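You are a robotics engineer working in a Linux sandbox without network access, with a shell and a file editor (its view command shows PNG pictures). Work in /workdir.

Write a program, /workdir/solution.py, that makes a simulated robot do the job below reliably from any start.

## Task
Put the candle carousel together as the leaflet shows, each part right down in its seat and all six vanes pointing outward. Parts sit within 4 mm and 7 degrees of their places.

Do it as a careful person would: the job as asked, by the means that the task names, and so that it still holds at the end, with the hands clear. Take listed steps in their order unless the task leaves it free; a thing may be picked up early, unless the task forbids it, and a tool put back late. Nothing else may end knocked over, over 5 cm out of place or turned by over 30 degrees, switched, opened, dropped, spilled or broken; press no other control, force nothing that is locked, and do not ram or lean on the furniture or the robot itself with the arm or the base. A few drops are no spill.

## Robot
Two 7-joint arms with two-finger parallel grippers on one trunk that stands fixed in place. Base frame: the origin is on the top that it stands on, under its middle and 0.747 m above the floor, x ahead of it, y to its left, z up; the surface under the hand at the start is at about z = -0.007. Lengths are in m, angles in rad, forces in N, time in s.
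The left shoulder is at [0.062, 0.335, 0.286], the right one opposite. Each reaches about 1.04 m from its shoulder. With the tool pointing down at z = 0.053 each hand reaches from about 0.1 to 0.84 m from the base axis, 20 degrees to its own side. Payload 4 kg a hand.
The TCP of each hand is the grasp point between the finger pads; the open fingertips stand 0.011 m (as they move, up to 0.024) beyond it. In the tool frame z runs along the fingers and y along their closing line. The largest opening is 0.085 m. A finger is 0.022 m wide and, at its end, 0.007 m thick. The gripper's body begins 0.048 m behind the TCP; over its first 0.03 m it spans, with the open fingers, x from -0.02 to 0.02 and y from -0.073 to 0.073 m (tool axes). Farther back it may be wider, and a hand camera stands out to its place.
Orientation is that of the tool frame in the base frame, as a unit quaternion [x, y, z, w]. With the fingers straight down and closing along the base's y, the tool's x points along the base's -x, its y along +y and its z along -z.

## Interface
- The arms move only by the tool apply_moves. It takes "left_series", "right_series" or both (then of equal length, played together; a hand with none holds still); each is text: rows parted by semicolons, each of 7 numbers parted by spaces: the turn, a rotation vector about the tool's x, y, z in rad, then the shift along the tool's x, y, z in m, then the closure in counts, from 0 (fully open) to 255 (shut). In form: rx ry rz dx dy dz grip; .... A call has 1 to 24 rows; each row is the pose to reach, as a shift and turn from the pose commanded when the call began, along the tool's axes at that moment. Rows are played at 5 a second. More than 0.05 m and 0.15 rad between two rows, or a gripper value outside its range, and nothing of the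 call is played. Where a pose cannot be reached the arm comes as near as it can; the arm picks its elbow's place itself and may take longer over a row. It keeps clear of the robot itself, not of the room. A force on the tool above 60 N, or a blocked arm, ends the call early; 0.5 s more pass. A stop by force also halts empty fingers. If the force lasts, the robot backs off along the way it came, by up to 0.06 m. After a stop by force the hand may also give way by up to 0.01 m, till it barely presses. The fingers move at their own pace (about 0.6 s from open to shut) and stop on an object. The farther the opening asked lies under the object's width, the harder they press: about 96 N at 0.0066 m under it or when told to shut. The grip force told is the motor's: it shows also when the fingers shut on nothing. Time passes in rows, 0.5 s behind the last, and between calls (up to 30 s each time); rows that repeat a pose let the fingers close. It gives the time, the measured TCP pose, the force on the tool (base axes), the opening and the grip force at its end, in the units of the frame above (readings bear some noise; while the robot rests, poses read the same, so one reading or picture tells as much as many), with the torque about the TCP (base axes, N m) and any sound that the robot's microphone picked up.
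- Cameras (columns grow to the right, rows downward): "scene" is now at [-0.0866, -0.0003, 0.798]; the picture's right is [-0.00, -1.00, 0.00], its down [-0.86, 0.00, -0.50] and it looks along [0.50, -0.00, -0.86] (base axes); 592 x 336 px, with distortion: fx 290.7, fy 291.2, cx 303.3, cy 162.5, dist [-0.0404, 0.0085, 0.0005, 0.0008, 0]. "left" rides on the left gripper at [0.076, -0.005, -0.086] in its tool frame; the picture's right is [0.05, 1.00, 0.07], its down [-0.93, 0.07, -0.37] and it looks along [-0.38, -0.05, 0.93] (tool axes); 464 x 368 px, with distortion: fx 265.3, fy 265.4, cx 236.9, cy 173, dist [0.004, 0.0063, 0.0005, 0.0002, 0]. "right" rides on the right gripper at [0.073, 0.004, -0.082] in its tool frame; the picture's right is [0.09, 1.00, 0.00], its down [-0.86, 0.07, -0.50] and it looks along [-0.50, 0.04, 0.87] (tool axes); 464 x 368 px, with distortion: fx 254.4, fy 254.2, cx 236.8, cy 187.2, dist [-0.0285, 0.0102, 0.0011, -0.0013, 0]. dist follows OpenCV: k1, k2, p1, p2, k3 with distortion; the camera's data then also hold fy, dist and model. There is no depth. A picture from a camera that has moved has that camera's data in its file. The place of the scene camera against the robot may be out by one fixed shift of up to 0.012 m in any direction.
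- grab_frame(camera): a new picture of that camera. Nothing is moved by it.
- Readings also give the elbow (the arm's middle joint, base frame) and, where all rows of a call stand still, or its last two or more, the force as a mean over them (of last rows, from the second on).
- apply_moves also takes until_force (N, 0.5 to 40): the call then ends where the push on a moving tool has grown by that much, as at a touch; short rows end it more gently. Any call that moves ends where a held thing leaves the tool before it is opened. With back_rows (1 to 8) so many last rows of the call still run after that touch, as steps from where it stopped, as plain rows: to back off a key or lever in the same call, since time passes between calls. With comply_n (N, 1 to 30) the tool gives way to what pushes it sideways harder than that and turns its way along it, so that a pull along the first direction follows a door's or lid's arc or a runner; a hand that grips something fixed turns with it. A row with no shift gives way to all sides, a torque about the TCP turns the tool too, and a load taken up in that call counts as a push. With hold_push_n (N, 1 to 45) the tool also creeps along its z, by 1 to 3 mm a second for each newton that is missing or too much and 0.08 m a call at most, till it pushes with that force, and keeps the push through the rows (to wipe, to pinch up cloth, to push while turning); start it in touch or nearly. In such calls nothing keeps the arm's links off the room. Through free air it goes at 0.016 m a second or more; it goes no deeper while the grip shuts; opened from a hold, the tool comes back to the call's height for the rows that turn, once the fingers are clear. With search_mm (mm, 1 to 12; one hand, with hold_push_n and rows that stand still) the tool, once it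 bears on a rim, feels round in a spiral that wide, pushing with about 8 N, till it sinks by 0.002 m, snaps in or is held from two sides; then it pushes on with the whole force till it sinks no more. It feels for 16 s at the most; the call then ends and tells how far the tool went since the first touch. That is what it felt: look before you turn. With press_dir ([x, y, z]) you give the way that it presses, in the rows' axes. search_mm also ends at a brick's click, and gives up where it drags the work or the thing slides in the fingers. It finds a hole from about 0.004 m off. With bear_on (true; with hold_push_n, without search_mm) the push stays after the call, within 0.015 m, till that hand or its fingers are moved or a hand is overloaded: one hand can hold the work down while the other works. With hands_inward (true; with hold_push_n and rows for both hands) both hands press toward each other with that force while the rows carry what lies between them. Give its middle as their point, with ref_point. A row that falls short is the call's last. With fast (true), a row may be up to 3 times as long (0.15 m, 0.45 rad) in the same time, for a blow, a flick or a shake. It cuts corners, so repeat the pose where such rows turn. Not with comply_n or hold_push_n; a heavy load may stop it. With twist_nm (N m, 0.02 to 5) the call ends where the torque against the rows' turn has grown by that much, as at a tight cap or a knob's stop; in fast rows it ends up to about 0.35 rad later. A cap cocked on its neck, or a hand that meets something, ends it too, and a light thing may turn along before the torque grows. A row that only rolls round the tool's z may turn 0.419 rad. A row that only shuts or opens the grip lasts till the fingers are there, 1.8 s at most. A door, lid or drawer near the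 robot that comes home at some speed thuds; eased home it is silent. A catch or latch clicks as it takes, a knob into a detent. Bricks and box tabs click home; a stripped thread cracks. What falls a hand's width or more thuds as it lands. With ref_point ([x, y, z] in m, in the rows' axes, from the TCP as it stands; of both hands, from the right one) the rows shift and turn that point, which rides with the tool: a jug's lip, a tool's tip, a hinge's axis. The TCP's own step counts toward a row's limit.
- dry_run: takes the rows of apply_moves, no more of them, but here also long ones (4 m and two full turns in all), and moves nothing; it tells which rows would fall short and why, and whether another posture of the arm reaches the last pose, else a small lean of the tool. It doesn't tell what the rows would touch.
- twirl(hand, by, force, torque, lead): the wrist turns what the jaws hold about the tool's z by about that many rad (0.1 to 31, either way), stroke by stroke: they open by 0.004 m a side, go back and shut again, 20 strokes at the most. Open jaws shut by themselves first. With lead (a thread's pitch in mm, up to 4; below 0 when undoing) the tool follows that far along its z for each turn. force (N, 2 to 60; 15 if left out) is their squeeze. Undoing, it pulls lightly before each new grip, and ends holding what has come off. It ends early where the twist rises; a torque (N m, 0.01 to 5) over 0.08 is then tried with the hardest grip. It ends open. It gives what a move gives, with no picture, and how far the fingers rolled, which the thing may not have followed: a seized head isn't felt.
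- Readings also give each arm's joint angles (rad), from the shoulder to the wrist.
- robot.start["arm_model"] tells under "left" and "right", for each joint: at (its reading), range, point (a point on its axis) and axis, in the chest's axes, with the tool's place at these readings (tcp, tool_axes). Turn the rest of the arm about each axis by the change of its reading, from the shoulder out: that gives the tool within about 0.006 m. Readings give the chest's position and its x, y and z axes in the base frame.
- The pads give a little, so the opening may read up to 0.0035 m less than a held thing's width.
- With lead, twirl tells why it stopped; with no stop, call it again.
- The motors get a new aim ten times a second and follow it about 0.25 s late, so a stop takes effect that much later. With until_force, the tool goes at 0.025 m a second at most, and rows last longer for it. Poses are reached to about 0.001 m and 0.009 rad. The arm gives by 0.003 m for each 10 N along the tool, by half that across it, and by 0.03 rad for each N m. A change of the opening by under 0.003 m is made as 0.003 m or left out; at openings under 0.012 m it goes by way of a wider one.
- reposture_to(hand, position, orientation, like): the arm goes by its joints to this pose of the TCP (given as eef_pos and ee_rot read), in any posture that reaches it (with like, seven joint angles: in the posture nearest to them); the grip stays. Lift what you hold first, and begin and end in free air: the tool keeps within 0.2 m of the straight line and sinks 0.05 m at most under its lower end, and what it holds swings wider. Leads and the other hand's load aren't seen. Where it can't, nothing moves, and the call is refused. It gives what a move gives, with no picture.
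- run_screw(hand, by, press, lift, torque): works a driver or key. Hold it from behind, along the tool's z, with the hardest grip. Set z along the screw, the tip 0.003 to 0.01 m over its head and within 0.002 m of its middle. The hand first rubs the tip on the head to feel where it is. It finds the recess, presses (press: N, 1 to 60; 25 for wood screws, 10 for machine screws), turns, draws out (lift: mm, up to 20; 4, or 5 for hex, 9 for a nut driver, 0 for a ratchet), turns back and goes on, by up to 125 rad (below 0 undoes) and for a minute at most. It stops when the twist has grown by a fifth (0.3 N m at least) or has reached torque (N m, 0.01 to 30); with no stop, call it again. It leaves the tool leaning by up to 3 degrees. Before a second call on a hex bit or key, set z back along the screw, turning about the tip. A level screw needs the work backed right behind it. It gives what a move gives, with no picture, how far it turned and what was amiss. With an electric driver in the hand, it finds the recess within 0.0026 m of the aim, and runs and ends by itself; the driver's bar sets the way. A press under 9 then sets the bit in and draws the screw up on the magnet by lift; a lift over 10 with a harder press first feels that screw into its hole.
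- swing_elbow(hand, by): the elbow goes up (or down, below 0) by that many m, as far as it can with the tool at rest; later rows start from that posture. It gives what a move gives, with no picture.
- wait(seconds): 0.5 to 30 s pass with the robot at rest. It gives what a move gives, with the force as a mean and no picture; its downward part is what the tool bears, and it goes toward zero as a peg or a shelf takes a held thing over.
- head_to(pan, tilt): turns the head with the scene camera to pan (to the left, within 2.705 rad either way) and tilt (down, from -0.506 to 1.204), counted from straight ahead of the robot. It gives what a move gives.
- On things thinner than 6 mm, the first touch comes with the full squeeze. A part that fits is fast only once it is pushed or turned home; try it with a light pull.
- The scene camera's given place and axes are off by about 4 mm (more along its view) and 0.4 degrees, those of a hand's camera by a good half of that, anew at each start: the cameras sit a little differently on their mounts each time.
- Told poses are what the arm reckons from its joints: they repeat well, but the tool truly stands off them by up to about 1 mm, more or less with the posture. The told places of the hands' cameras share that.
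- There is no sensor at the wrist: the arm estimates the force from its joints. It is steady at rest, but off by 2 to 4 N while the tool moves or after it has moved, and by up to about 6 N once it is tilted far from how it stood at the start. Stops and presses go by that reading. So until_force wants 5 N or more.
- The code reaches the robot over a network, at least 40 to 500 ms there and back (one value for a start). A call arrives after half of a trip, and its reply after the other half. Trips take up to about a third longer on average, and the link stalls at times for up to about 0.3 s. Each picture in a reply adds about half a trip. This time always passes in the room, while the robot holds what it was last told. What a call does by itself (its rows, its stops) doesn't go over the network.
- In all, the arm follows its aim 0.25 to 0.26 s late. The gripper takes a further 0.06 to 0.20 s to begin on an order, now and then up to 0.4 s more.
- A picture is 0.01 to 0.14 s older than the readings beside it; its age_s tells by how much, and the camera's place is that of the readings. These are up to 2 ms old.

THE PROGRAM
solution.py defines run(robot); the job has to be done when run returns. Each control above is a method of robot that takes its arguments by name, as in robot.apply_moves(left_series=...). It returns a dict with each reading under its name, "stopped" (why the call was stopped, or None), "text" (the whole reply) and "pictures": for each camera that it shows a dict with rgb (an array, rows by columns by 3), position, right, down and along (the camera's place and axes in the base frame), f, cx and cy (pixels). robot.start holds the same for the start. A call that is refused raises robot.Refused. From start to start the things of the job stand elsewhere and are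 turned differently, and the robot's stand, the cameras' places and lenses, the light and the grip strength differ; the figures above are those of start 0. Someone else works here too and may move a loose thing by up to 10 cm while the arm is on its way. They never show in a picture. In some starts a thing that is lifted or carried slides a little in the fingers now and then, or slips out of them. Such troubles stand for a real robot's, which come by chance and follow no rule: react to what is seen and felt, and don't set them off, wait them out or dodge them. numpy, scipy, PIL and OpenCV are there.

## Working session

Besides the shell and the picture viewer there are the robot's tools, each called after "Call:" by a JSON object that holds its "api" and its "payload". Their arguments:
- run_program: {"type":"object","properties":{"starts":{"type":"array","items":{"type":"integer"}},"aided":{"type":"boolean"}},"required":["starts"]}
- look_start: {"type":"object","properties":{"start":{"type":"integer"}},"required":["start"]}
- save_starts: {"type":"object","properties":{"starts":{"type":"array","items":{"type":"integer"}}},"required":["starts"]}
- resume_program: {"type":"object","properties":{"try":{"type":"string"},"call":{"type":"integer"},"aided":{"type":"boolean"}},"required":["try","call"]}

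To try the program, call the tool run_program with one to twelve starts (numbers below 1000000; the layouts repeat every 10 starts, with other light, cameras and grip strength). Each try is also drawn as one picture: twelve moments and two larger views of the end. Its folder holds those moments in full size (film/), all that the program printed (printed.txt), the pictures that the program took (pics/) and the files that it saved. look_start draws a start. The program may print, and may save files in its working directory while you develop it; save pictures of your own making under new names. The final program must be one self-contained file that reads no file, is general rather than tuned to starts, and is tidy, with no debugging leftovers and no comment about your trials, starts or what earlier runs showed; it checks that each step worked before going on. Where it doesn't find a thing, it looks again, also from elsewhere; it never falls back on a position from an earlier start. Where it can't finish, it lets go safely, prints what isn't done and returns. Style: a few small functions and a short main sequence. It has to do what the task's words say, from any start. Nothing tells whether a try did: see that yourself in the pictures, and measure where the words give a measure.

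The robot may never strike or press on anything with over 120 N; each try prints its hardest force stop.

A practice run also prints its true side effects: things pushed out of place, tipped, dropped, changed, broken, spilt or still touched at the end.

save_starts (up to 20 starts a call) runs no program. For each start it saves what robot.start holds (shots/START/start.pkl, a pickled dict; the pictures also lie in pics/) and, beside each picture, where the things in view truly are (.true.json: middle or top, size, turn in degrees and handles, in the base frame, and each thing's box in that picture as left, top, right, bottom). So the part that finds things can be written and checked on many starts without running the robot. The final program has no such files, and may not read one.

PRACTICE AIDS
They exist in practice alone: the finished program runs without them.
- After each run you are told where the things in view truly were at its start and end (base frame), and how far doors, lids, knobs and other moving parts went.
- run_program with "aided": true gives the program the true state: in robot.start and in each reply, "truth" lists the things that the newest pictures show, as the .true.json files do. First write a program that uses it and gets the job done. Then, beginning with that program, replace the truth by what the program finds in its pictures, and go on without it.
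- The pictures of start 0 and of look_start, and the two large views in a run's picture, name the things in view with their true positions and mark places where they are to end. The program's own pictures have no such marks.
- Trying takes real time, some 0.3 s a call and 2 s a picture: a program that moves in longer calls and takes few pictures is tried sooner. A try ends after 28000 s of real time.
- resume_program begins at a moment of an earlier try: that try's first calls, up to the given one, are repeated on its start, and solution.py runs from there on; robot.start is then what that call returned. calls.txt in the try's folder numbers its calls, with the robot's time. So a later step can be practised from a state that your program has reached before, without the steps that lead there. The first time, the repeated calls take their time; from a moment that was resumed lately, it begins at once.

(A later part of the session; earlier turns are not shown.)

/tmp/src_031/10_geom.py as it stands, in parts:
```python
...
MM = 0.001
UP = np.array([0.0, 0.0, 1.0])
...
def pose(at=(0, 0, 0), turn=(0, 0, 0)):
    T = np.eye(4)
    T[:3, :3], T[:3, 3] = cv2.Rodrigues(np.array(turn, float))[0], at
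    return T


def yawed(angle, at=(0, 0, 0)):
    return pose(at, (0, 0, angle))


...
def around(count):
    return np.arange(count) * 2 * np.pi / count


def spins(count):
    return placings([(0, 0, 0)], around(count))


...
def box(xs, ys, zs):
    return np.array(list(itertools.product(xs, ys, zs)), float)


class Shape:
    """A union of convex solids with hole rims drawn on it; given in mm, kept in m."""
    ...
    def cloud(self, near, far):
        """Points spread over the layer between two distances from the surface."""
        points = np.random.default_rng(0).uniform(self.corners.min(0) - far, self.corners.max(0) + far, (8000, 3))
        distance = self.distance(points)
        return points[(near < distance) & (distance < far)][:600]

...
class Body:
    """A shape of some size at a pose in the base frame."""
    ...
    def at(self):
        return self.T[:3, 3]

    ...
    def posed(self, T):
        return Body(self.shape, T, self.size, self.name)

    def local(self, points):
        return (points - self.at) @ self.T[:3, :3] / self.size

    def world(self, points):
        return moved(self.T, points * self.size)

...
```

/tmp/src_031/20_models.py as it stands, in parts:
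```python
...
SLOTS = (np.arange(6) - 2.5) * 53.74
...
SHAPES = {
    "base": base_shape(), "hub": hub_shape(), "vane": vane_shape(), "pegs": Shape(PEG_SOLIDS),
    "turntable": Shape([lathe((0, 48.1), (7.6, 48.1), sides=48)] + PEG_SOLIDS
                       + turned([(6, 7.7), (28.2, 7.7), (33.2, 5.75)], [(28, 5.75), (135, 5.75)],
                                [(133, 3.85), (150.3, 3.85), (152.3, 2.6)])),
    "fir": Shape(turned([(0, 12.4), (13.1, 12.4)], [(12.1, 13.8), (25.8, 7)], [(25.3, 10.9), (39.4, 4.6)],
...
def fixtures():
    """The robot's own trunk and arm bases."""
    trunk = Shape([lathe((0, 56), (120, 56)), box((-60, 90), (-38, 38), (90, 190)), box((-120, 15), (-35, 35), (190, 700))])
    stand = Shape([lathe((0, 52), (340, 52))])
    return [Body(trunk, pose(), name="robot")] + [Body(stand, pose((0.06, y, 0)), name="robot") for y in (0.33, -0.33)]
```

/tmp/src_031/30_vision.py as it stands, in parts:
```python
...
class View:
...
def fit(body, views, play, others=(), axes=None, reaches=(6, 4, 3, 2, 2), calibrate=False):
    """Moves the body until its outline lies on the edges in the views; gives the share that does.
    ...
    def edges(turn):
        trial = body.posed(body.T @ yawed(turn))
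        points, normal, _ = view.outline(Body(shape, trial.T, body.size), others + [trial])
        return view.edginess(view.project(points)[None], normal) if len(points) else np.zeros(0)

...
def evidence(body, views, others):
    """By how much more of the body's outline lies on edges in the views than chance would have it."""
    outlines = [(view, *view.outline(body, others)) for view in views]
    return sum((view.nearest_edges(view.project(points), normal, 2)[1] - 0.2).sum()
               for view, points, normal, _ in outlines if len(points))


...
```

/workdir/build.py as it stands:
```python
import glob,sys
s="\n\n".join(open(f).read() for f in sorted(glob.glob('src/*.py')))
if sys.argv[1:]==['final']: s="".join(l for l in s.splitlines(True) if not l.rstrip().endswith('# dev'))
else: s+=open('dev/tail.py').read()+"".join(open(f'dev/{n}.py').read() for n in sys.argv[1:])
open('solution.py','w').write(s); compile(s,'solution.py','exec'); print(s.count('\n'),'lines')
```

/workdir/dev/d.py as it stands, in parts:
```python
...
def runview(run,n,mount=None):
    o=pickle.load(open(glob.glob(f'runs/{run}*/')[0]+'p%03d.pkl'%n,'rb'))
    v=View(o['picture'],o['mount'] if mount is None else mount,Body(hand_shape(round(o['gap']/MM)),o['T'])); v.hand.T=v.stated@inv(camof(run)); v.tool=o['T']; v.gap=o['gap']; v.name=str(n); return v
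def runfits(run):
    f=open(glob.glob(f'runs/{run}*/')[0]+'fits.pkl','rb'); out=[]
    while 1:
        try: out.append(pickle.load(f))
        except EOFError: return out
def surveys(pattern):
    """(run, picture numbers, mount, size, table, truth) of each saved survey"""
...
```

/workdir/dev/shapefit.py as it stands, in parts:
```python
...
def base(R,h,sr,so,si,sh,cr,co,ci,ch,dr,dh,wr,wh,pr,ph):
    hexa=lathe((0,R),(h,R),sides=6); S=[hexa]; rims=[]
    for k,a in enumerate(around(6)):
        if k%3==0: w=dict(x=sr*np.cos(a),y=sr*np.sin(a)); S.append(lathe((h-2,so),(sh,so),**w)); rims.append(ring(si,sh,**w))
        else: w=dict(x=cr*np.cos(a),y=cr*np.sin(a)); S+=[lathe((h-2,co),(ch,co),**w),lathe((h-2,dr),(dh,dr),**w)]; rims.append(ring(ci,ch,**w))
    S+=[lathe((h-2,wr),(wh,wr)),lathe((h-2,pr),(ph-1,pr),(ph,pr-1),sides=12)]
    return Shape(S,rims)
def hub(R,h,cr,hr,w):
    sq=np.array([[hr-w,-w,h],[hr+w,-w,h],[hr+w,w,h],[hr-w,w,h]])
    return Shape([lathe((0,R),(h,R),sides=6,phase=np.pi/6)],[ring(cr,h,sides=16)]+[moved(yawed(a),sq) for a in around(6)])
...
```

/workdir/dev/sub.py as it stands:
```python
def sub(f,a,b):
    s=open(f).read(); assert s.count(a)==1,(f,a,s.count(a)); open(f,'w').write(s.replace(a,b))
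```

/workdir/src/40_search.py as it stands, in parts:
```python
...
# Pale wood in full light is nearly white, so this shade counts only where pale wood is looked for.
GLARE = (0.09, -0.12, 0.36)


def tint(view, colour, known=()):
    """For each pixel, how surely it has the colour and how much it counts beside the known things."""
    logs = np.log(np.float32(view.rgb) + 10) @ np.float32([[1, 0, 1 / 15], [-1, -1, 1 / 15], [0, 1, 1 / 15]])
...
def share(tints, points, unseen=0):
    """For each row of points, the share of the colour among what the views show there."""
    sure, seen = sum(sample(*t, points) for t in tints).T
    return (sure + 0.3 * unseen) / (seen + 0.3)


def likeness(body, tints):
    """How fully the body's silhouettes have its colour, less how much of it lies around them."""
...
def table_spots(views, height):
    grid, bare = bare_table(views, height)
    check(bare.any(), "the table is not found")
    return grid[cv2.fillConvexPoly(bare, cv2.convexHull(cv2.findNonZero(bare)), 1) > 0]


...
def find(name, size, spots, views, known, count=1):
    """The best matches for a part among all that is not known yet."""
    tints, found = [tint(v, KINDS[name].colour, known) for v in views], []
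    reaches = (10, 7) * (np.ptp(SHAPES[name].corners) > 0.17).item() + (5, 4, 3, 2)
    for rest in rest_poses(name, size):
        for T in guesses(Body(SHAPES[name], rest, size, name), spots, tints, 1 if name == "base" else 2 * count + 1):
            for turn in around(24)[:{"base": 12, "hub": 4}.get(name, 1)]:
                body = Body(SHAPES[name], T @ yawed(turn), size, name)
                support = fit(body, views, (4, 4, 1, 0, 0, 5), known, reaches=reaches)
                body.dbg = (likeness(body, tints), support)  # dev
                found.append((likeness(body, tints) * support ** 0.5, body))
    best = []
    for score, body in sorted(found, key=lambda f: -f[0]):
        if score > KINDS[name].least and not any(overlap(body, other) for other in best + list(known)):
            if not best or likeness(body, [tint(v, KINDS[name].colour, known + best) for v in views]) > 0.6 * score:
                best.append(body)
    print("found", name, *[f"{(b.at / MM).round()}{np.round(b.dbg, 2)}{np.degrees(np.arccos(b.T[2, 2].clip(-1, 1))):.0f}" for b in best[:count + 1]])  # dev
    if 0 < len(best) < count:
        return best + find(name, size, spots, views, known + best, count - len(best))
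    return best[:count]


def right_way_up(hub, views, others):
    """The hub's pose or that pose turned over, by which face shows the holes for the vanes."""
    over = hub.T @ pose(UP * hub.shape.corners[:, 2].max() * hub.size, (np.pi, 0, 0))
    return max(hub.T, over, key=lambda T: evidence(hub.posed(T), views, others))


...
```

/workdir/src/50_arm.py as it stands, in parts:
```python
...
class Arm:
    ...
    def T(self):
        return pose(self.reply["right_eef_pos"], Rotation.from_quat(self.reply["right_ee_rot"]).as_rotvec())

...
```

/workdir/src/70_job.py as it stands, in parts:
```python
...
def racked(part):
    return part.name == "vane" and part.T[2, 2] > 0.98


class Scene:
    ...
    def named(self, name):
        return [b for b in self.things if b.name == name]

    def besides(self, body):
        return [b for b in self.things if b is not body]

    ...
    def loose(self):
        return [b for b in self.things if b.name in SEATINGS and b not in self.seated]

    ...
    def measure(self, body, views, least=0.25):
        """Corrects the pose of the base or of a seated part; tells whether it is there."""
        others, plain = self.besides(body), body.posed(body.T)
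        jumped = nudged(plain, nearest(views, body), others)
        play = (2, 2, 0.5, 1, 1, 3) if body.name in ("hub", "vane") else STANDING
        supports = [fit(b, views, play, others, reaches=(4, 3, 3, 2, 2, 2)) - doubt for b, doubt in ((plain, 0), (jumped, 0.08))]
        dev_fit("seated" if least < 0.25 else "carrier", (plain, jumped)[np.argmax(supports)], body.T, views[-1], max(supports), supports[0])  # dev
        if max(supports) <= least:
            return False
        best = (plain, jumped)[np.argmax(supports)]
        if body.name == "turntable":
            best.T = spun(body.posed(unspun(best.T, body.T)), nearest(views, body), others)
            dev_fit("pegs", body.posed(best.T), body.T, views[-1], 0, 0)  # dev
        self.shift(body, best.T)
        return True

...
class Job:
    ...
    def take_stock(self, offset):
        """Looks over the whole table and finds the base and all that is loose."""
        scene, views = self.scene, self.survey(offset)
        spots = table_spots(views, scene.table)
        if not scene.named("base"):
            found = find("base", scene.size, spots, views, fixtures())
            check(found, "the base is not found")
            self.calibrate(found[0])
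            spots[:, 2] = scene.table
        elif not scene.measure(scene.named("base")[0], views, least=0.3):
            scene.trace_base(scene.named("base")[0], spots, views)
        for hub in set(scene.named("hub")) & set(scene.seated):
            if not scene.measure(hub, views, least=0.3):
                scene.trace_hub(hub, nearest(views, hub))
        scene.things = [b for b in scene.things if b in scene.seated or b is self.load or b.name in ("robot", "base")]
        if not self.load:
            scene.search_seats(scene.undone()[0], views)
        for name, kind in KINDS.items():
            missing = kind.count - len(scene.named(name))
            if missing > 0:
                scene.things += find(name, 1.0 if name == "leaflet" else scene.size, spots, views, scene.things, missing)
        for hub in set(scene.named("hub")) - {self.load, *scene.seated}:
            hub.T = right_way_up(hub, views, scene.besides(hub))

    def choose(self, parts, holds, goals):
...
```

View /workdir/v/s.png

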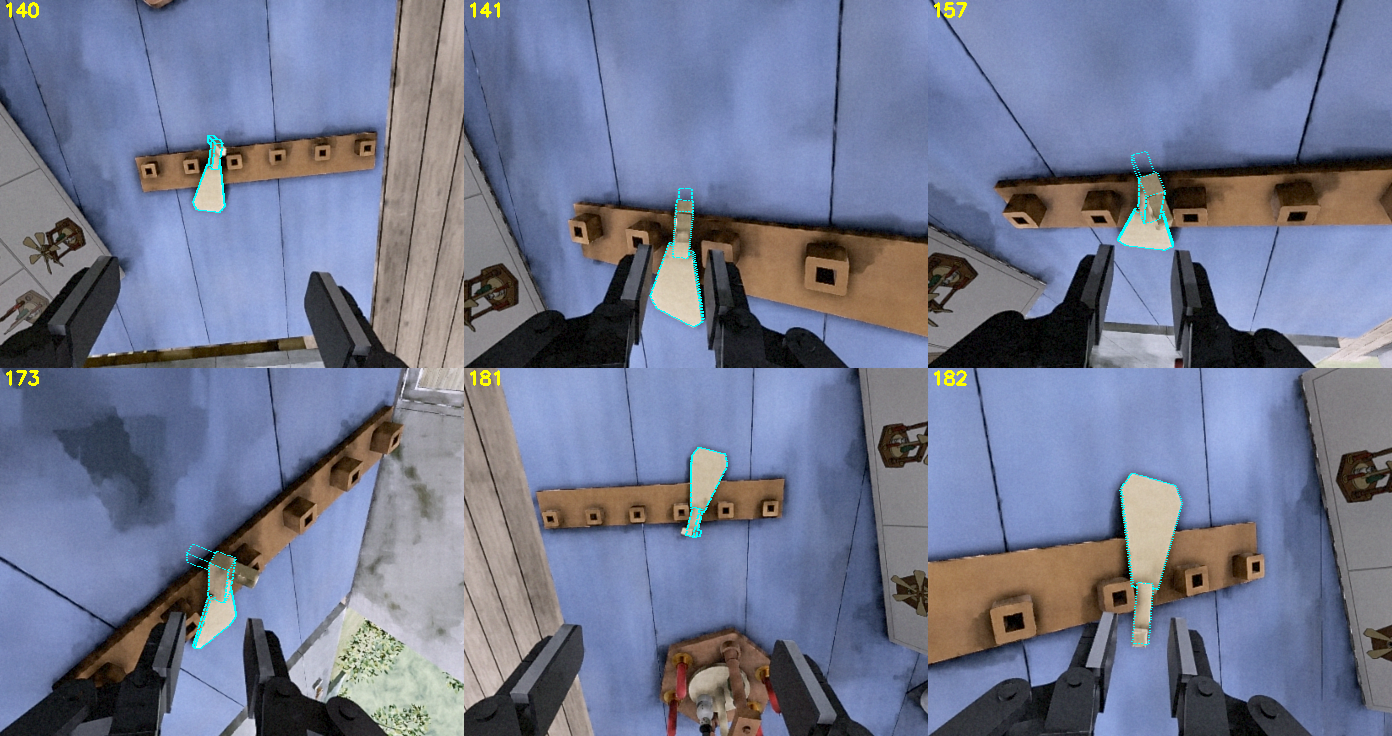

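```bash
cd /workdir && export OMP_NUM_THREADS=1 OPENBLAS_NUM_THREADS=1; cat > dev/t1.py <<'E'
exec(open('dev/d.py').read())
TEN=Shape([box((-3.85, 3.85), (-3.85, 3.85), (-14.7, 0))])
for pat in sys.argv[1:]:
  for run,ns,mount,truth in surveys(pat):
    F=runfits(run); nxt=[f for f in F if f[0]==ns[-1]+1 and f[1]=='approach' and f[2]=='vane' and f[5][2,2]<.98]
    if ns[0]==1: nxt=[f for f in F if f[1]=='approach' and f[2]=='vane' and f[5][2,2]<.98][:1] if len([s for s in surveys(run)])==1 else []
    if not nxt: continue
    views=[runview(run,n,mount) for n in ns]; b=Body(SHAPES['vane'],nxt[0][5],nxt[0][4],'vane')
    flip=pose(UP*11.3*MM*b.size,(np.pi,0,0)); ts=[tint(v,'pale') for v in views]
    e0=[evidence(b.posed(T),views,[]) for T in (b.T,b.T@flip)]
    bs=[b.posed(T) for T in (b.T,b.T@flip)]; s=[fit(x,views,(3,3,3,4,4,4)) for x in bs]
    print(run,ns[0],'tilt %3.0f'%np.degrees(np.arccos(b.T[2,2])),'ev %5.1f'%(e0[0]-e0[1]),'fit %5.1f %6.3f'%(evidence(bs[0],views,[])-evidence(bs[1],views,[]),s[0]-s[1]),'like %6.3f'%(likeness(bs[0],ts)-likeness(bs[1],ts)),'tenon',[round(float(share(ts,x.world(TEN.cloud(-1,0))[None])[0]),2) for x in bs])
E
(python dev/t1.py 037 035 > /tmp/a.txt &  python dev/t1.py 031 029 030 > /tmp/b.txt; wait); cat /tmp/a.txt /tmp/b.txt
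```

```text
037_start212 1 tilt  27 ev  30.8 fit  24.5  0.067 like  0.002 tenon [0.81, 0.72]
037_start213 149 tilt  27 ev -133.5 fit -130.7 -0.052 like -0.059 tenon [0.29, 0.85]
037_start213 165 tilt  27 ev -149.5 fit -135.2 -0.065 like -0.047 tenon [0.3, 0.81]
037_start213 174 tilt  27 ev -142.7 fit -151.3 -0.064 like -0.059 tenon [0.23, 0.87]
037_start213 190 tilt 155 ev 137.1 fit 159.1  0.068 like  0.063 tenon [0.91, 0.25]
037_start213 207 tilt 155 ev 104.6 fit 111.5  0.051 like  0.023 tenon [0.88, 0.26]
037_start213 217 tilt  27 ev 105.7 fit 106.5  0.085 like  0.037 tenon [0.85, 0.5]
037_start214 129 tilt  27 ev  56.1 fit  57.0  0.075 like  0.045 tenon [0.65, 0.12]
037_start214 145 tilt  27 ev  67.8 fit  69.3  0.083 like  0.025 tenon [0.77, 0.18]
037_start214 155 tilt  27 ev  45.8 fit  51.6  0.045 like  0.008 tenon [0.79, 0.31]
037_start215 1 tilt  86 ev  65.7 fit  65.9  0.080 like  0.047 tenon [0.76, 0.05]
037_start216 1 tilt  27 ev   9.6 fit  10.5  0.050 like  0.007 tenon [0.8, 0.78]
037_start218 1 tilt  27 ev 105.2 fit 104.5  0.082 like  0.095 tenon [0.82, 0.32]
035_start200 147 tilt 155 ev  91.0 fit  90.9  0.023 like  0.020 tenon [0.85, 0.42]
035_start200 164 tilt 155 ev 108.7 fit 113.3  0.020 like  0.014 tenon [0.83, 0.5]
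035_start200 181 tilt  86 ev 117.9 fit  99.3  0.051 like  0.085 tenon [0.73, 0.11]
035_start200 191 tilt  27 ev  80.5 fit  76.1  0.086 like  0.017 tenon [0.84, 0.63]
035_start202 1 tilt  27 ev  36.9 fit  36.2  0.075 like  0.007 tenon [0.85, 0.81]
035_start204 140 tilt  27 ev  60.5 fit  59.4  0.074 like  0.042 tenon [0.79, 0.18]
035_start204 156 tilt  27 ev  66.5 fit  66.9  0.079 like  0.041 tenon [0.8, 0.19]
035_start204 166 tilt  27 ev 100.3 fit  98.5  0.036 like  0.033 tenon [0.88, 0.38]
035_start204 174 tilt  27 ev  91.4 fit  82.3  0.055 like  0.092 tenon [0.88, 0.27]
035_start205 1 tilt  27 ev 107.8 fit 137.9  0.080 like  0.055 tenon [0.84, 0.41]
035_start208 1 tilt  27 ev 105.1 fit 106.1  0.102 like -0.002 tenon [0.72, 0.28]
031_start192 1 tilt  27 ev  19.2 fit  21.3  0.062 like -0.003 tenon [0.74, 0.68]
031_start194 124 tilt  27 ev  97.0 fit 106.2  0.049 like  0.028 tenon [0.81, 0.19]
031_start194 134 tilt  27 ev 116.7 fit 115.0  0.075 like  0.045 tenon [0.84, 0.37]
031_start195 1 tilt  27 ev 114.2 fit 113.9  0.077 like  0.041 tenon [0.84, 0.45]
031_start198 1 tilt  27 ev 109.5 fit 106.1  0.074 like  0.065 tenon [0.81, 0.42]
029_start162 1 tilt  27 ev  27.5 fit  29.5  0.080 like -0.003 tenon [0.85, 0.79]
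029_start165 1 tilt  27 ev  97.2 fit 100.7  0.081 like  0.017 tenon [0.7, 0.48]
029_start166 1 tilt  27 ev  21.0 fit  14.7  0.063 like -0.001 tenon [0.83, 0.77]
029_start168 1 tilt  27 ev 105.4 fit 101.7  0.097 like  0.116 tenon [0.88, 0.34]
029_start175 1 tilt  27 ev  -1.7 fit -13.1  0.061 like -0.004 tenon [0.54, 0.83]
029_start176 1 tilt  27 ev  49.9 fit  41.9  0.059 like  0.010 tenon [0.84, 0.73]
030_start164 133 tilt  86 ev 132.4 fit 125.8  0.089 like  0.057 tenon [0.76, 0.05]
030_start164 150 tilt  86 ev 135.1 fit 138.5  0.075 like  0.080 tenon [0.69, 0.05]
030_start164 160 tilt  27 ev  64.9 fit  55.4  0.060 like  0.011 tenon [0.79, 0.47]
030_start172 1 tilt  27 ev  60.4 fit  38.9  0.051 like  0.005 tenon [0.77, 0.75]
030_start174 135 tilt  27 ev  61.9 fit  60.6  0.089 like  0.031 tenon [0.79, 0.2]
030_start174 145 tilt  27 ev  54.2 fit  53.1  0.067 like  0.014 tenon [0.83, 0.46]
030_start178 1 tilt  27 ev  95.6 fit  87.8  0.067 like  0.053 tenon [0.75, 0.31]
030_start184 124 tilt  27 ev  71.0 fit  69.7  0.091 like  0.037 tenon [0.75, 0.15]
030_start184 134 tilt  27 ev   1.2 fit   1.5  0.027 like  0.001 tenon [0.81, 0.62]
030_start185 124 tilt  86 ev 144.8 fit 144.0  0.078 like  0.145 tenon [0.83, 0.09]
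030_start185 134 tilt  27 ev 101.8 fit 101.1  0.080 like  0.026 tenon [0.8, 0.28]
```

```bash
cd /workdir && export OMP_NUM_THREADS=1 OPENBLAS_NUM_THREADS=1; rm -rf /tmp/src_037; cp -r src /tmp/src_037; python - <<'E'
exec(open('dev/sub.py').read())
f='src/40_search.py'
sub(f,'''def right_way_up(hub, views, others):
    """The hub's pose or that pose turned over, by which face shows the holes for the vanes."""
    over = hub.T @ pose(UP * hub.shape.corners[:, 2].max() * hub.size, (np.pi, 0, 0))
    return max(hub.T, over, key=lambda T: evidence(hub.posed(T), views, others))
''','''def right_way_up(part, views, others):
    """The pose of the hub or a vane, or that pose turned over, by which face shows the holes or the tenon."""
    over = part.T @ pose(UP * part.shape.solids[0][:, 2].max() * part.size, (np.pi, 0, 0))
    if part.name == "hub":
        return max(part.T, over, key=lambda T: evidence(part.posed(T), views, others))
    return max(part.T, over, key=lambda T: fit(part.posed(T), views, (3, 3, 3, 4, 4, 4)))
''')
sub(f,'''            for turn in around(24)[:{"base": 12, "hub": 4}.get(name, 1)]:
                body = Body(SHAPES[name], T @ yawed(turn), size, name)
''','''            for change in LOOK_ALIKE.get(name, [pose()]):
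                body = Body(SHAPES[name], T @ change, size, name)
''')
sub(f,'''GLARE = (0.09, -0.12, 0.36)
''','''GLARE = (0.09, -0.12, 0.36)
# Changes of pose that colour alone hardly shows, so that each is tried against the edges.
LOOK_ALIKE = {"base": spins(24)[:12], "hub": spins(24)[:4],
              "rack": [yawed(a, (x * MM, y * MM, 0)) for a, x in ((0, 0), (np.pi, 17.5)) for y in range(-24, 25, 12)]}
''')
f='src/70_job.py'
sub(f,'''        for hub in set(scene.named("hub")) - {self.load, *scene.seated}:
            hub.T = right_way_up(hub, views, scene.besides(hub))
''','''        for part in scene.loose():
            if part.name in ("hub", "vane") and part is not self.load and not racked(part):
                part.T = right_way_up(part, views, scene.besides(part))
''')
sub(f,'''        supports = [fit(b, views, play, others, reaches=(4, 3, 3, 2, 2, 2)) - doubt for b, doubt in ((plain, 0), (jumped, 0.08))]
''','''        supports = [fit(b, views, play, others, reaches=(4, 3, 3, 2, 2, 2)) - doubt
                    for b, doubt in ((plain, 0), (jumped, 0.08))]
''')
E
cat > dev/t1.py <<'E'
exec(open('dev/d.py').read())
for pat in sys.argv[1:]:
  for run,ns,mount,truth in surveys(pat):
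    F=runfits(run); base=[f for f in F if f[2]=='base' and f[0]>=ns[-1]][0]; size=base[4]; B=Body(SHAPES['base'],base[3],size,'base')
    g=min([f for f in F if f[1]=='gripped' and f[2]=='vane' and f[3][2,2]>.98],key=lambda f:abs(f[0]-ns[0]))
    views=[runview(run,n,mount) for n in ns]; spots=table_spots(views,B.at[2]); known=fixtures()+[B]
    with contextlib.redirect_stdout(None):
        known+=find('vane',size,spots,views,known,6 if ns[0]<90 else 2); t=time.time()
        r=find('rack',size,spots,views,known)
    q=r[0].local(g[3][:3,3])/MM if r else np.zeros(3)
    print(run,ns[0],(r[0].at/MM).round() if r else None,'off %.1f %.1f'%(q[0],min(q[1]-SLOTS,key=abs)),np.round(r[0].dbg,2) if r else '',round(time.time()-t))
E
(python dev/t1.py 037_start213 035_start200 > /tmp/a.txt &  python dev/t1.py '037_start21[0-24-9]' > /tmp/b.txt; wait); cat /tmp/a.txt /tmp/b.txt
```

```text
037_start213 1 [ 635. -233.   -3.] off -0.3 -0.2 [0.73 0.53] 6
037_start213 117 [ 635. -233.   -3.] off 0.4 0.5 [0.72 0.58] 6
037_start213 142 [ 635. -232.   -3.] off 0.1 0.3 [0.74 0.64] 5
037_start213 149 [ 635. -232.   -3.] off 0.1 0.3 [0.74 0.62] 6
037_start213 158 [ 635. -233.   -3.] off 0.1 0.5 [0.74 0.63] 6
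037_start213 165 [ 635. -232.   -3.] off 0.1 0.3 [0.75 0.63] 6
037_start213 174 [ 642. -235.   -3.] off -3.5 -2.8 [0.77 0.63] 6
037_start213 183 [ 642. -235.   -3.] off -3.9 -3.0 [0.76 0.63] 6
037_start213 190 [ 642. -235.   -3.] off -3.6 -2.9 [0.74 0.62] 6
037_start213 200 [ 642. -233.   -3.] off -3.2 -3.9 [0.78 0.64] 7
037_start213 207 [ 642. -234.   -3.] off -3.5 -3.9 [0.79 0.64] 7
037_start213 217 [ 642. -233.   -3.] off -3.3 -3.9 [0.75 0.65] 7
035_start200 1 [ 573. -350.   -6.] off 0.2 1.1 [0.67 0.51] 8
035_start200 116 [ 575. -349.   -6.] off 0.9 -0.9 [0.71 0.56] 7
035_start200 147 [ 576. -349.   -6.] off 0.5 0.2 [0.74 0.62] 6
035_start200 157 [ 576. -349.   -6.] off 0.5 0.1 [0.73 0.63] 5
035_start200 164 [ 576. -349.   -6.] off 0.7 0.0 [0.73 0.63] 5
035_start200 174 [ 576. -349.   -6.] off 0.6 0.2 [0.8  0.64] 5
035_start200 181 [ 576. -349.   -6.] off 0.6 0.3 [0.75 0.62] 6
035_start200 191 [ 576. -349.   -6.] off 0.5 0.5 [0.81 0.62] 5
037_start210 1 [ 572. -350.   -7.] off 0.7 -0.4 [0.77 0.51] 6
037_start211 1 [ 637. -228.   -2.] off 0.5 -0.7 [0.76 0.48] 6
037_start212 1 [ 628. -223.   -5.] off 0.6 0.1 [0.74 0.57] 6
037_start214 1 [ 648. -207.   -8.] off 0.5 0.2 [0.78 0.53] 7
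037_start214 129 [ 647. -206.   -8.] off 0.3 0.2 [0.79 0.6 ] 6
037_start214 138 [ 647. -206.   -8.] off 0.3 0.2 [0.79 0.61] 5
037_start214 145 [ 647. -206.   -8.] off 0.3 0.2 [0.79 0.6 ] 5
037_start214 155 [ 647. -206.   -8.] off 0.3 0.2 [0.78 0.6 ] 5
037_start215 1 [ 573. -276.   -8.] off 0.5 -0.8 [0.7  0.52] 6
037_start216 1 [ 647. -278.   -8.] off -0.1 -1.4 [0.77 0.41] 7
037_start217 1 [ 601. -322.   -6.] off -0.3 -1.6 [0.69 0.47] 7
037_start217 12 [ 601. -322.   -7.] off -0.4 -1.8 [0.75 0.45] 8
037_start218 1 [ 631. -269.   -9.] off -0.1 -1.0 [0.8  0.45] 8
037_start219 1 [ 634. -263.   -6.] off 0.8 -0.2 [0.68 0.53] 7
```

```bash
cd /workdir && python build.py final && grep -nE "dev|DEV|print\(|pickle|open\(|truth|dbg" solution.py; md5sum solution.py
```

```text
1377 lines
1356:                print(f"{name}: {trouble}")
1376:        print(f"Stopped: {trouble}. Not in place: {', '.join(job.scene.undone())}.")
568997ddadc91581e25f0e2432171a3c  solution.py
```

Call:
{"api": "run_program", "payload": {"starts": [300,301,302,303,304,305,306,307,308,309]}}

```text
start 300: the program ran to its end; ended at 863 s after 458 calls; force stops 0; side effects: none; picture: runs/038_start300/film.png
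truly, at the start (base frame, m): carousel base middle [0.391, -0.154, 0.013], turned 137.0 degrees; turntable middle [0.209, -0.06, 0.066], turned 142.0 degrees; toy fir middle [0.165, 0.245, 0.021], turned 160.0 degrees; toy snowman middle [0.337, 0.068, 0.02], turned -177.0 degrees; turned post middle [0.417, 0.069, 0.055], turned 99.0 degrees; turned post middle [0.374, 0.015, 0.055], turned 115.0 degrees; cross beam middle [0.555, -0.101, -0.002], turned 142.0 degrees; small candle middle [0.259, 0.102, 0.025], turned 96.0 degrees; small candle middle [0.361, 0.183, 0.025], turned 116.0 degrees; small candle middle [0.375, 0.125, 0.025], turned 95.0 degrees; small candle middle [0.315, 0.167, 0.025], turned 140.0 degrees; vane hub middle [0.484, -0.326, 0.005], turned -156.0 degrees; vane middle [0.698, -0.294, 0.013], turned -46.0 degrees; vane middle [0.661, -0.33, 0.013], turned -46.0 degrees; vane middle [0.624, -0.365, 0.013], turned -46.0 degrees; vane middle [0.586, -0.401, 0.013], turned -46.0 degrees
truly, at the end (base frame, m): carousel base middle [0.391, -0.154, 0.013], turned 137.0 degrees; turntable middle [0.391, -0.153, 0.085], turned 106.0 degrees; toy snowman middle [0.362, -0.162, 0.047], turned 154.0 degrees; turned post middle [0.444, -0.202, 0.071], turned 61.0 degrees; turned post middle [0.338, -0.104, 0.071], turned 70.0 degrees; cross beam middle [0.392, -0.153, 0.124], turned 137.0 degrees; small candle middle [0.375, -0.225, 0.044], turned -27.0 degrees; small candle middle [0.462, -0.132, 0.044], turned 55.0 degrees; small candle middle [0.321, -0.176, 0.044], turned -175.0 degrees; small candle middle [0.408, -0.081, 0.044], turned 66.0 degrees; vane hub middle [0.392, -0.153, 0.153], turned -120.0 degrees; vane middle [0.327,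 -0.153, 0.164], turned -180.0 degrees; vane middle [0.456, -0.153, 0.163], turned 0.0 degrees; vane middle [0.424, -0.097, 0.162], turned 60.0 degrees; vane middle [0.36, -0.209, 0.165], turned -120.0 degrees; vane middle [0.424, -0.209, 0.164], turned -60.0 degrees

start 301: the program ran to its end; ended at 1064 s after 488 calls; force stops 0; side effects: none; picture: runs/038_start301/film.png
truly, at the start (base frame, m): carousel base middle [0.416, -0.053, 0.018], turned 146.0 degrees; turntable middle [0.205, 0.044, 0.073], turned 164.0 degrees; toy fir middle [0.159, 0.152, 0.027], turned -58.0 degrees; toy snowman middle [0.124, -0.099, 0.026], turned 76.0 degrees; turned post middle [0.332, 0.106, 0.062], turned 157.0 degrees; turned post middle [0.41, 0.163, 0.062], turned 121.0 degrees; cross beam middle [0.538, 0.043, 0.003], turned 143.0 degrees; small candle middle [0.363, 0.151, 0.031], turned 129.0 degrees; small candle middle [0.262, 0.178, 0.031], turned 129.0 degrees; small candle middle [0.327, 0.244, 0.031], turned 141.0 degrees; small candle middle [0.304, 0.159, 0.031], turned 167.0 degrees; vane hub middle [0.528, -0.196, 0.01], turned -47.0 degrees; vane middle [0.768, -0.17, 0.019], turned -46.0 degrees; vane middle [0.729, -0.208, 0.019], turned -46.0 degrees; vane middle [0.69, -0.245, 0.019], turned -46.0 degrees; vane middle [0.651, -0.282, 0.019], turned -46.0 degrees
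truly, at the end (base frame, m): carousel base middle [0.334, -0.074, 0.018], turned 145.0 degrees; turntable middle [0.334, -0.074, 0.094], turned 152.0 degrees; toy fir middle [0.349, -0.046, 0.055], turned -71.0 degrees; turned post middle [0.273, -0.03, 0.079], turned -173.0 degrees; turned post middle [0.395, -0.117, 0.079], turned 85.0 degrees; cross beam middle [0.334, -0.073, 0.134], turned 145.0 degrees; small candle middle [0.327, -0.15, 0.05], turned 178.0 degrees; small candle middle [0.264, -0.106, 0.05], turned 110.0 degrees; small candle middle [0.404, -0.042, 0.05], turned 72.0 degrees; small candle middle [0.341, 0.003, 0.05], turned 123.0 degrees; vane hub middle [0.334, -0.074, 0.164], turned -47.0 degrees; vane middle [0.353, -0.01, 0.176], turned 73.0 degrees; vane middle [0.268, -0.089, 0.174], turned -167.0 degrees; vane middle [0.314, -0.138, 0.174], turned -107.0 degrees; vane middle [0.288, -0.025, 0.175], turned 133.0 degrees; vane middle [0.399, -0.059, 0.176], turned 13.0 degrees
turntable: the base is not where it was seen

start 302: the program ran to its end; ended at 883 s after 457 calls; force stops 0; side effects: none; picture: runs/038_start302/film.png
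truly, at the start (base frame, m): carousel base middle [0.389, -0.102, 0.014], turned 127.0 degrees; turntable middle [0.198, 0.04, 0.067], turned 150.0 degrees; toy fir middle [0.217, -0.204, 0.023], turned 32.0 degrees; toy snowman middle [0.191, 0.189, 0.022], turned 158.0 degrees; turned post middle [0.325, 0.063, 0.056], turned 142.0 degrees; turned post middle [0.26, 0.144, 0.056], turned 163.0 degrees; cross beam middle [0.565, 0.002, 0.0], turned 117.0 degrees; small candle middle [0.436, 0.146, 0.027], turned 166.0 degrees; small candle middle [0.365, 0.198, 0.027], turned 107.0 degrees; small candle middle [0.334, 0.13, 0.027], turned 165.0 degrees; small candle middle [0.306, 0.245, 0.027], turned 159.0 degrees; vane hub middle [0.488, -0.244, 0.006], turned 172.0 degrees; vane middle [0.728, -0.358, 0.001], turned 34.0 degrees; vane middle [0.716, -0.2, 0.015], turned -44.0 degrees; vane middle [0.68, -0.237, 0.015], turned -44.0 degrees; vane middle [0.644, -0.274, 0.015], turned -44.0 degrees
truly, at the end (base frame, m): carousel base middle [0.389, -0.102, 0.014], turned 127.0 degrees; turntable middle [0.389, -0.102, 0.087], turned 140.0 degrees; toy fir middle [0.409, -0.079, 0.05], turned -6.0 degrees; toy snowman middle [0.37, -0.126, 0.048], turned 141.0 degrees; turned post middle [0.433, -0.159, 0.073], turned 81.0 degrees; turned post middle [0.346, -0.045, 0.073], turned 177.0 degrees; cross beam middle [0.39, -0.102, 0.125], turned -53.0 degrees; small candle middle [0.463, -0.093, 0.045], turned 77.0 degrees; small candle middle [0.361, -0.17, 0.045], turned 157.0 degrees; small candle middle [0.316, -0.111, 0.045], turned 50.0 degrees; vane hub middle [0.39, -0.102, 0.154], turned -52.0 degrees; vane middle [0.35, -0.051, 0.165], turned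 128.0 degrees; vane middle [0.454, -0.092, 0.164], turned 8.0 degrees; vane middle [0.326, -0.111, 0.166], turned -172.0 degrees; vane middle [0.413, -0.042, 0.164], turned 68.0 degrees; vane middle [0.43, -0.152, 0.166], turned -52.0 degrees

start 303: the program ran to its end; ended at 930 s after 454 calls; force stops 0; side effects: none; picture: runs/038_start303/film.png
truly, at the start (base frame, m): carousel base middle [0.383, -0.082, 0.019], turned -58.0 degrees; turntable middle [0.096, -0.105, 0.076], turned 62.0 degrees; toy fir middle [0.237, 0.193, 0.028], turned 108.0 degrees; toy snowman middle [0.143, 0.045, 0.027], turned -69.0 degrees; turned post middle [0.414, 0.103, 0.064], turned 171.0 degrees; turned post middle [0.228, 0.066, 0.064], turned 142.0 degrees; cross beam middle [0.573, 0.0, 0.004], turned 138.0 degrees; small candle middle [0.258, 0.131, 0.032], turned 165.0 degrees; small candle middle [0.32, 0.142, 0.032], turned 127.0 degrees; small candle middle [0.33, 0.101, 0.032], turned 104.0 degrees; small candle middle [0.279, 0.244, 0.032], turned 125.0 degrees; vane hub middle [0.584, -0.161, 0.011], turned -142.0 degrees; vane middle [0.769, -0.173, 0.02], turned -46.0 degrees; vane middle [0.729, -0.211, 0.02], turned -46.0 degrees; vane middle [0.689, -0.249, 0.02], turned -46.0 degrees; vane middle [0.649, -0.288, 0.02], turned -46.0 degrees
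truly, at the end (base frame, m): carousel base middle [0.383, -0.082, 0.019], turned -58.0 degrees; turntable middle [0.383, -0.082, 0.097], turned -6.0 degrees; toy fir middle [0.38, -0.114, 0.057], turned 143.0 degrees; toy snowman middle [0.386, -0.05, 0.056], turned -54.0 degrees; turned post middle [0.424, -0.148, 0.082], turned 120.0 degrees; turned post middle [0.343, -0.017, 0.082], turned 135.0 degrees; cross beam middle [0.384, -0.082, 0.138], turned -58.0 degrees; small candle middle [0.304, -0.085, 0.052], turned -94.0 degrees; small candle middle [0.421, -0.012, 0.052], turned 67.0 degrees; small candle middle [0.346, -0.152, 0.052], turned 70.0 degrees; small candle middle [0.463, -0.079, 0.052], turned 95.0 degrees; vane hub middle [0.383, -0.082, 0.169], turned -118.0 degrees; vane middle [0.416, -0.021, 0.18], turned 62.0 degrees; vane middle [0.42, -0.14, 0.181], turned -58.0 degrees; vane middle [0.35, -0.142, 0.181], turned -118.0 degrees; vane middle [0.347, -0.023, 0.18], turned 122.0 degrees

start 304: the program ran to its end; ended at 1078 s after 508 calls; force stops 0; side effects: none; picture: runs/038_start304/film.png
truly, at the start (base frame, m): carousel base middle [0.449, -0.05, 0.013], turned 154.0 degrees; turntable middle [0.155, -0.133, 0.068], turned -155.0 degrees; toy fir middle [0.187, 0.209, 0.022], turned -134.0 degrees; toy snowman middle [0.281, 0.182, 0.02], turned -28.0 degrees; turned post middle [0.332, 0.051, 0.056], turned 113.0 degrees; turned post middle [0.356, 0.101, 0.056], turned 126.0 degrees; cross beam middle [0.527, 0.083, -0.002], turned -36.0 degrees; small candle middle [0.431, 0.192, 0.026], turned 134.0 degrees; small candle middle [0.373, 0.134, 0.026], turned 110.0 degrees; small candle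 middle [0.314, 0.217, 0.026], turned 176.0 degrees; small candle middle [0.23, 0.202, 0.026], turned 158.0 degrees; vane hub middle [0.661, -0.071, 0.004], turned -1.0 degrees; vane middle [0.876, -0.234, -0.001], turned -81.0 degrees; vane middle [0.735, -0.175, 0.014], turned -39.0 degrees; vane middle [0.701, -0.217, 0.014], turned -39.0 degrees; vane middle [0.667, -0.258, 0.014], turned -39.0 degrees
truly, at the end (base frame, m): carousel base middle [0.449, -0.05, 0.013], turned 154.0 degrees; turntable middle [0.449, -0.05, 0.088], turned 159.0 degrees; toy fir middle [0.438, -0.079, 0.05], turned -127.0 degrees; toy snowman middle [0.46, -0.021, 0.048], turned 152.0 degrees; turned post middle [0.382, -0.017, 0.073], turned 85.0 degrees; turned post middle [0.516, -0.083, 0.073], turned 94.0 degrees; cross beam middle [0.449, -0.05, 0.128], turned -26.0 degrees; small candle middle [0.455, -0.126, 0.045], turned 31.0 degrees; small candle middle [0.444, 0.026, 0.045], turned 146.0 degrees; small candle middle [0.513, -0.007, 0.045], turned 116.0 degrees; small candle middle [0.386, -0.092, 0.045], turned 77.0 degrees; vane hub middle [0.449, -0.05, 0.158], turned 63.0 degrees; vane middle [0.48, 0.009, 0.17], turned 63.0 degrees; vane middle [0.486, -0.106, 0.169], turned -57.0 degrees; vane middle [0.418, -0.11, 0.169], turned -117.0 degrees; vane middle [0.413, 0.006, 0.169], turned 123.0 degrees
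vane: it had to be laid down anew

start 305: the program ran to its end; ended at 1810 s after 822 calls; force stops 0; side effects: none; picture: runs/038_start305/film.png
truly, at the start (base frame, m): carousel base middle [0.34, -0.17, 0.013], turned 118.0 degrees; turntable middle [0.137, -0.064, 0.069], turned -52.0 degrees; toy fir middle [0.059, 0.078, 0.022], turned 149.0 degrees; toy snowman middle [0.129, 0.077, 0.021], turned 95.0 degrees; turned post middle [0.288, 0.035, 0.058], turned 159.0 degrees; turned post middle [0.207, 0.071, 0.058], turned 160.0 degrees; cross beam middle [0.432, -0.01, -0.002], turned -37.0 degrees; small candle middle [0.337, 0.062, 0.026], turned 162.0 degrees; small candle middle [0.263, 0.004, 0.026], turned 104.0 degrees; small candle middle [0.265, 0.066, 0.026], turned 173.0 degrees; small candle middle [0.254, 0.155, 0.026], turned 131.0 degrees; vane hub middle [0.598, -0.117, 0.005], turned -99.0 degrees; vane middle [0.764, -0.234, -0.001], turned -20.0 degrees; vane middle [0.663, -0.244, 0.014], turned -40.0 degrees; vane middle [0.628, -0.286, 0.014], turned -40.0 degrees; vane middle [0.593, -0.329, 0.014], turned -40.0 degrees
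truly, at the end (base frame, m): carousel base middle [0.34, -0.171, 0.013], turned 118.0 degrees; turntable middle [0.339, -0.171, 0.09], turned 1.0 degrees; toy fir middle [0.339, -0.139, 0.051], turned 176.0 degrees; toy snowman middle [0.34, -0.203, 0.049], turned -50.0 degrees; turned post middle [0.303, -0.103, 0.075], turned 161.0 degrees; turned post middle [0.376, -0.238, 0.075], turned 94.0 degrees; cross beam middle [0.34, -0.171, 0.131], turned 118.0 degrees; small candle middle [0.381, -0.104, 0.046], turned 145.0 degrees; small candle middle [0.261, -0.168, 0.046], turned -79.0 degrees; small candle middle [0.298, -0.237, 0.046], turned 46.0 degrees; small candle middle [0.418, -0.173, 0.046], turned 113.0 degrees; vane hub middle [0.339, -0.171, 0.162], turned -63.0 degrees; vane middle [0.369, -0.232, 0.173], turned -63.0 degrees; vane middle [0.271, -0.167, 0.172], turned 177.0 degrees; vane middle [0.301, -0.228, 0.172], turned -123.0 degrees; vane middle [0.407, -0.175, 0.175], turned -3.0 degrees
vane: it slipped out of the fingers
vane: the fingers did not get it
vane: it does not go down into its seat
vane: the vane is not where it was seen
vane: the vane is not where it was seen
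vane: the fingers did not get it
vane: the vane is not where it was seen
vane: the fingers did not get it
vane: the fingers did not get it
vane: the vane is not where it was seen
vane: the vane is not where it was seen
vane: the fingers did not get it
vane: the vane is not where it was seen
vane: the fingers did not get it
Stopped: the vane could not be seated. Not in place: vane.

start 306: the program ran to its end; ended at 881 s after 453 calls; force stops 0; side effects: none; picture: runs/038_start306/film.png
truly, at the start (base frame, m): carousel base middle [0.413, -0.212, 0.011], turned -9.0 degrees; turntable middle [0.191, -0.073, 0.065], turned -1.0 degrees; toy fir middle [0.158, 0.077, 0.02], turned 135.0 degrees; toy snowman middle [0.259, 0.079, 0.019], turned 9.0 degrees; turned post middle [0.285, 0.022, 0.054], turned 121.0 degrees; turned post middle [0.212, 0.043, 0.054], turned 168.0 degrees; cross beam middle [0.443, 0.025, -0.004], turned -34.0 degrees; small candle middle [0.399, -0.003, 0.024], turned 161.0 degrees; small candle middle [0.311, 0.073, 0.024], turned 121.0 degrees; small candle middle [0.189, 0.132, 0.024], turned 157.0 degrees; small candle middle [0.079, 0.149, 0.024], turned 165.0 degrees; vane hub middle [0.563, -0.075, 0.003], turned -149.0 degrees; vane middle [0.773, -0.219, 0.012], turned -45.0 degrees; vane middle [0.736, -0.257, 0.012], turned -45.0 degrees; vane middle [0.698, -0.295, 0.012], turned -45.0 degrees; vane middle [0.661, -0.332, 0.012], turned -45.0 degrees
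truly, at the end (base frame, m): carousel base middle [0.413, -0.212, 0.011], turned -9.0 degrees; turntable middle [0.413, -0.212, 0.085], turned -16.0 degrees; toy fir middle [0.422, -0.182, 0.047], turned 129.0 degrees; toy snowman middle [0.405, -0.242, 0.046], turned 168.0 degrees; turned post middle [0.486, -0.224, 0.071], turned 98.0 degrees; turned post middle [0.34, -0.201, 0.071], turned 125.0 degrees; cross beam middle [0.414, -0.212, 0.125], turned -9.0 degrees; small candle middle [0.461, -0.153, 0.043], turned 132.0 degrees; small candle middle [0.441, -0.283, 0.043], turned 92.0 degrees; small candle middle [0.366, -0.271, 0.043], turned 93.0 degrees; small candle middle [0.386, -0.141, 0.043], turned -99.0 degrees; vane hub middle [0.414, -0.212, 0.155], turned -127.0 degrees; vane middle [0.454, -0.159, 0.166], turned 53.0 degrees; vane middle [0.348, -0.203, 0.166], turned 173.0 degrees; vane middle [0.388, -0.15, 0.166], turned 113.0 degrees; vane middle [0.479, -0.22, 0.166], turned -7.0 degrees

start 307: the program ran to its end; ended at 933 s after 469 calls; force stops 0; side effects: none; picture: runs/038_start307/film.png
truly, at the start (base frame, m): carousel base middle [0.38, -0.15, 0.014], turned 166.0 degrees; turntable middle [0.14, -0.052, 0.069], turned 156.0 degrees; toy fir middle [0.337, 0.19, 0.023], turned -82.0 degrees; toy snowman middle [0.079, 0.129, 0.022], turned -108.0 degrees; turned post middle [0.259, -0.019, 0.057], turned 139.0 degrees; turned post middle [0.286, 0.048, 0.057], turned 155.0 degrees; cross beam middle [0.467, -0.012, 0.0], turned 140.0 degrees; small candle middle [0.359, 0.079, 0.027], turned 121.0 degrees; small candle middle [0.251, 0.082, 0.027], turned 107.0 degrees; small candle middle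 [0.149, 0.133, 0.027], turned 110.0 degrees; small candle middle [0.211, 0.159, 0.027], turned 151.0 degrees; vane hub middle [0.624, -0.107, 0.006], turned 154.0 degrees; vane middle [0.723, -0.257, 0.015], turned -42.0 degrees; vane middle [0.687, -0.296, 0.015], turned -42.0 degrees; vane middle [0.652, -0.335, 0.015], turned -42.0 degrees; vane middle [0.616, -0.374, 0.015], turned -42.0 degrees
truly, at the end (base frame, m): carousel base middle [0.381, -0.15, 0.014], turned 166.0 degrees; turntable middle [0.381, -0.15, 0.088], turned -167.0 degrees; toy fir middle [0.374, -0.12, 0.051], turned 8.0 degrees; toy snowman middle [0.388, -0.18, 0.049], turned 31.0 degrees; turned post middle [0.309, -0.132, 0.074], turned 122.0 degrees; turned post middle [0.452, -0.168, 0.074], turned 118.0 degrees; cross beam middle [0.381, -0.15, 0.128], turned 166.0 degrees; small candle middle [0.36, -0.077, 0.046], turned 126.0 degrees; small candle middle [0.402, -0.222, 0.046], turned -63.0 degrees; small candle middle [0.433, -0.095, 0.046], turned 42.0 degrees; small candle middle [0.329, -0.204, 0.046], turned 71.0 degrees; vane hub middle [0.381, -0.15, 0.158], turned -175.0 degrees; vane middle [0.315, -0.156, 0.169], turned -175.0 degrees; vane middle [0.447, -0.145, 0.169], turned 5.0 degrees; vane middle [0.353, -0.21, 0.168], turned -115.0 degrees; vane middle [0.409, -0.091, 0.169], turned 65.0 degrees

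start 308: the program ran to its end; ended at 942 s after 463 calls; force stops 0; side effects: none; picture: runs/038_start308/film.png
truly, at the start (base frame, m): carousel base middle [0.403, -0.109, 0.011], turned 148.0 degrees; turntable middle [0.185, -0.07, 0.068], turned 32.0 degrees; toy fir middle [0.106, 0.252, 0.021], turned 100.0 degrees; toy snowman middle [0.238, 0.111, 0.019], turned -120.0 degrees; turned post middle [0.275, 0.047, 0.056], turned 177.0 degrees; turned post middle [0.187, 0.055, 0.056], turned 153.0 degrees; cross beam middle [0.475, 0.035, -0.004], turned 150.0 degrees; small candle middle [0.341, 0.091, 0.025], turned 120.0 degrees; small candle middle [0.298, 0.126, 0.025], turned 148.0 degrees; small candle middle [0.191, 0.116, 0.025], turned 123.0 degrees; small candle middle [0.24, 0.17, 0.025], turned 113.0 degrees; vane hub middle [0.619, -0.076, 0.003], turned -16.0 degrees; vane middle [0.842, -0.255, -0.003], turned -26.0 degrees; vane middle [0.721, -0.243, 0.012], turned -43.0 degrees; vane middle [0.684, -0.283, 0.012], turned -43.0 degrees; vane middle [0.646, -0.322, 0.012], turned -43.0 degrees
truly, at the end (base frame, m): carousel base middle [0.403, -0.109, 0.011], turned 148.0 degrees; turntable middle [0.403, -0.109, 0.088], turned 20.0 degrees; toy fir middle [0.392, -0.079, 0.049], turned -99.0 degrees; toy snowman middle [0.415, -0.139, 0.048], turned 158.0 degrees; turned post middle [0.468, -0.149, 0.073], turned 142.0 degrees; turned post middle [0.339, -0.069, 0.073], turned 120.0 degrees; cross beam middle [0.404, -0.109, 0.129], turned 148.0 degrees; small candle middle [0.406, -0.031, 0.044], turned 95.0 degrees; small candle middle [0.335, -0.147, 0.044], turned 106.0 degrees; small candle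 middle [0.401, -0.187, 0.044], turned 118.0 degrees; small candle middle [0.472, -0.072, 0.044], turned 16.0 degrees; vane hub middle [0.404, -0.109, 0.16], turned -3.0 degrees; vane middle [0.435, -0.169, 0.171], turned -63.0 degrees; vane middle [0.336, -0.106, 0.172], turned 177.0 degrees; vane middle [0.441, -0.052, 0.17], turned 57.0 degrees; vane middle [0.367, -0.166, 0.172], turned -123.0 degrees

start 309: the program ran to its end; ended at 914 s after 457 calls; force stops 0; side effects: none; picture: runs/038_start309/film.png
truly, at the start (base frame, m): carousel base middle [0.429, -0.122, 0.015], turned 156.0 degrees; turntable middle [0.126, -0.087, 0.07], turned 105.0 degrees; toy fir middle [0.392, 0.073, 0.024], turned 45.0 degrees; toy snowman middle [0.427, 0.164, 0.022], turned 35.0 degrees; turned post middle [0.441, 0.1, 0.058], turned 134.0 degrees; turned post middle [0.22, 0.027, 0.058], turned 113.0 degrees; cross beam middle [0.55, 0.02, 0.0], turned 132.0 degrees; small candle middle [0.473, 0.147, 0.028], turned 134.0 degrees; small candle middle [0.29, 0.055, 0.028], turned 130.0 degrees; small candle middle [0.367, 0.213, 0.028], turned 162.0 degrees; small candle middle [0.319, 0.229, 0.028], turned 96.0 degrees; vane hub middle [0.652, -0.087, 0.006], turned -142.0 degrees; vane middle [0.768, -0.213, 0.016], turned -49.0 degrees; vane middle [0.727, -0.248, 0.015], turned -49.0 degrees; vane middle [0.686, -0.283, 0.016], turned -49.0 degrees; vane middle [0.645, -0.318, 0.015], turned -49.0 degrees
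truly, at the end (base frame, m): carousel base middle [0.429, -0.122, 0.015], turned 156.0 degrees; turntable middle [0.429, -0.121, 0.09], turned 138.0 degrees; toy fir middle [0.45, -0.098, 0.052], turned -64.0 degrees; toy snowman middle [0.407, -0.145, 0.05], turned 119.0 degrees; turned post middle [0.36, -0.091, 0.076], turned 108.0 degrees; turned post middle [0.497, -0.152, 0.076], turned 72.0 degrees; cross beam middle [0.429, -0.121, 0.131], turned 156.0 degrees; small candle middle [0.367, -0.166, 0.047], turned 115.0 degrees; small candle middle [0.437, -0.198, 0.047], turned 32.0 degrees; small candle middle [0.421, -0.045, 0.047], turned -52.0 degrees; small candle middle [0.492, -0.076, 0.047], turned 37.0 degrees; vane hub middle [0.429, -0.122, 0.161], turned -113.0 degrees; vane middle [0.496, -0.113, 0.171], turned 7.0 degrees; vane middle [0.404, -0.184, 0.172], turned -113.0 degrees; vane middle [0.363, -0.13, 0.174], turned -173.0 degrees; vane middle [0.47, -0.175, 0.171], turned -53.0 degrees
```

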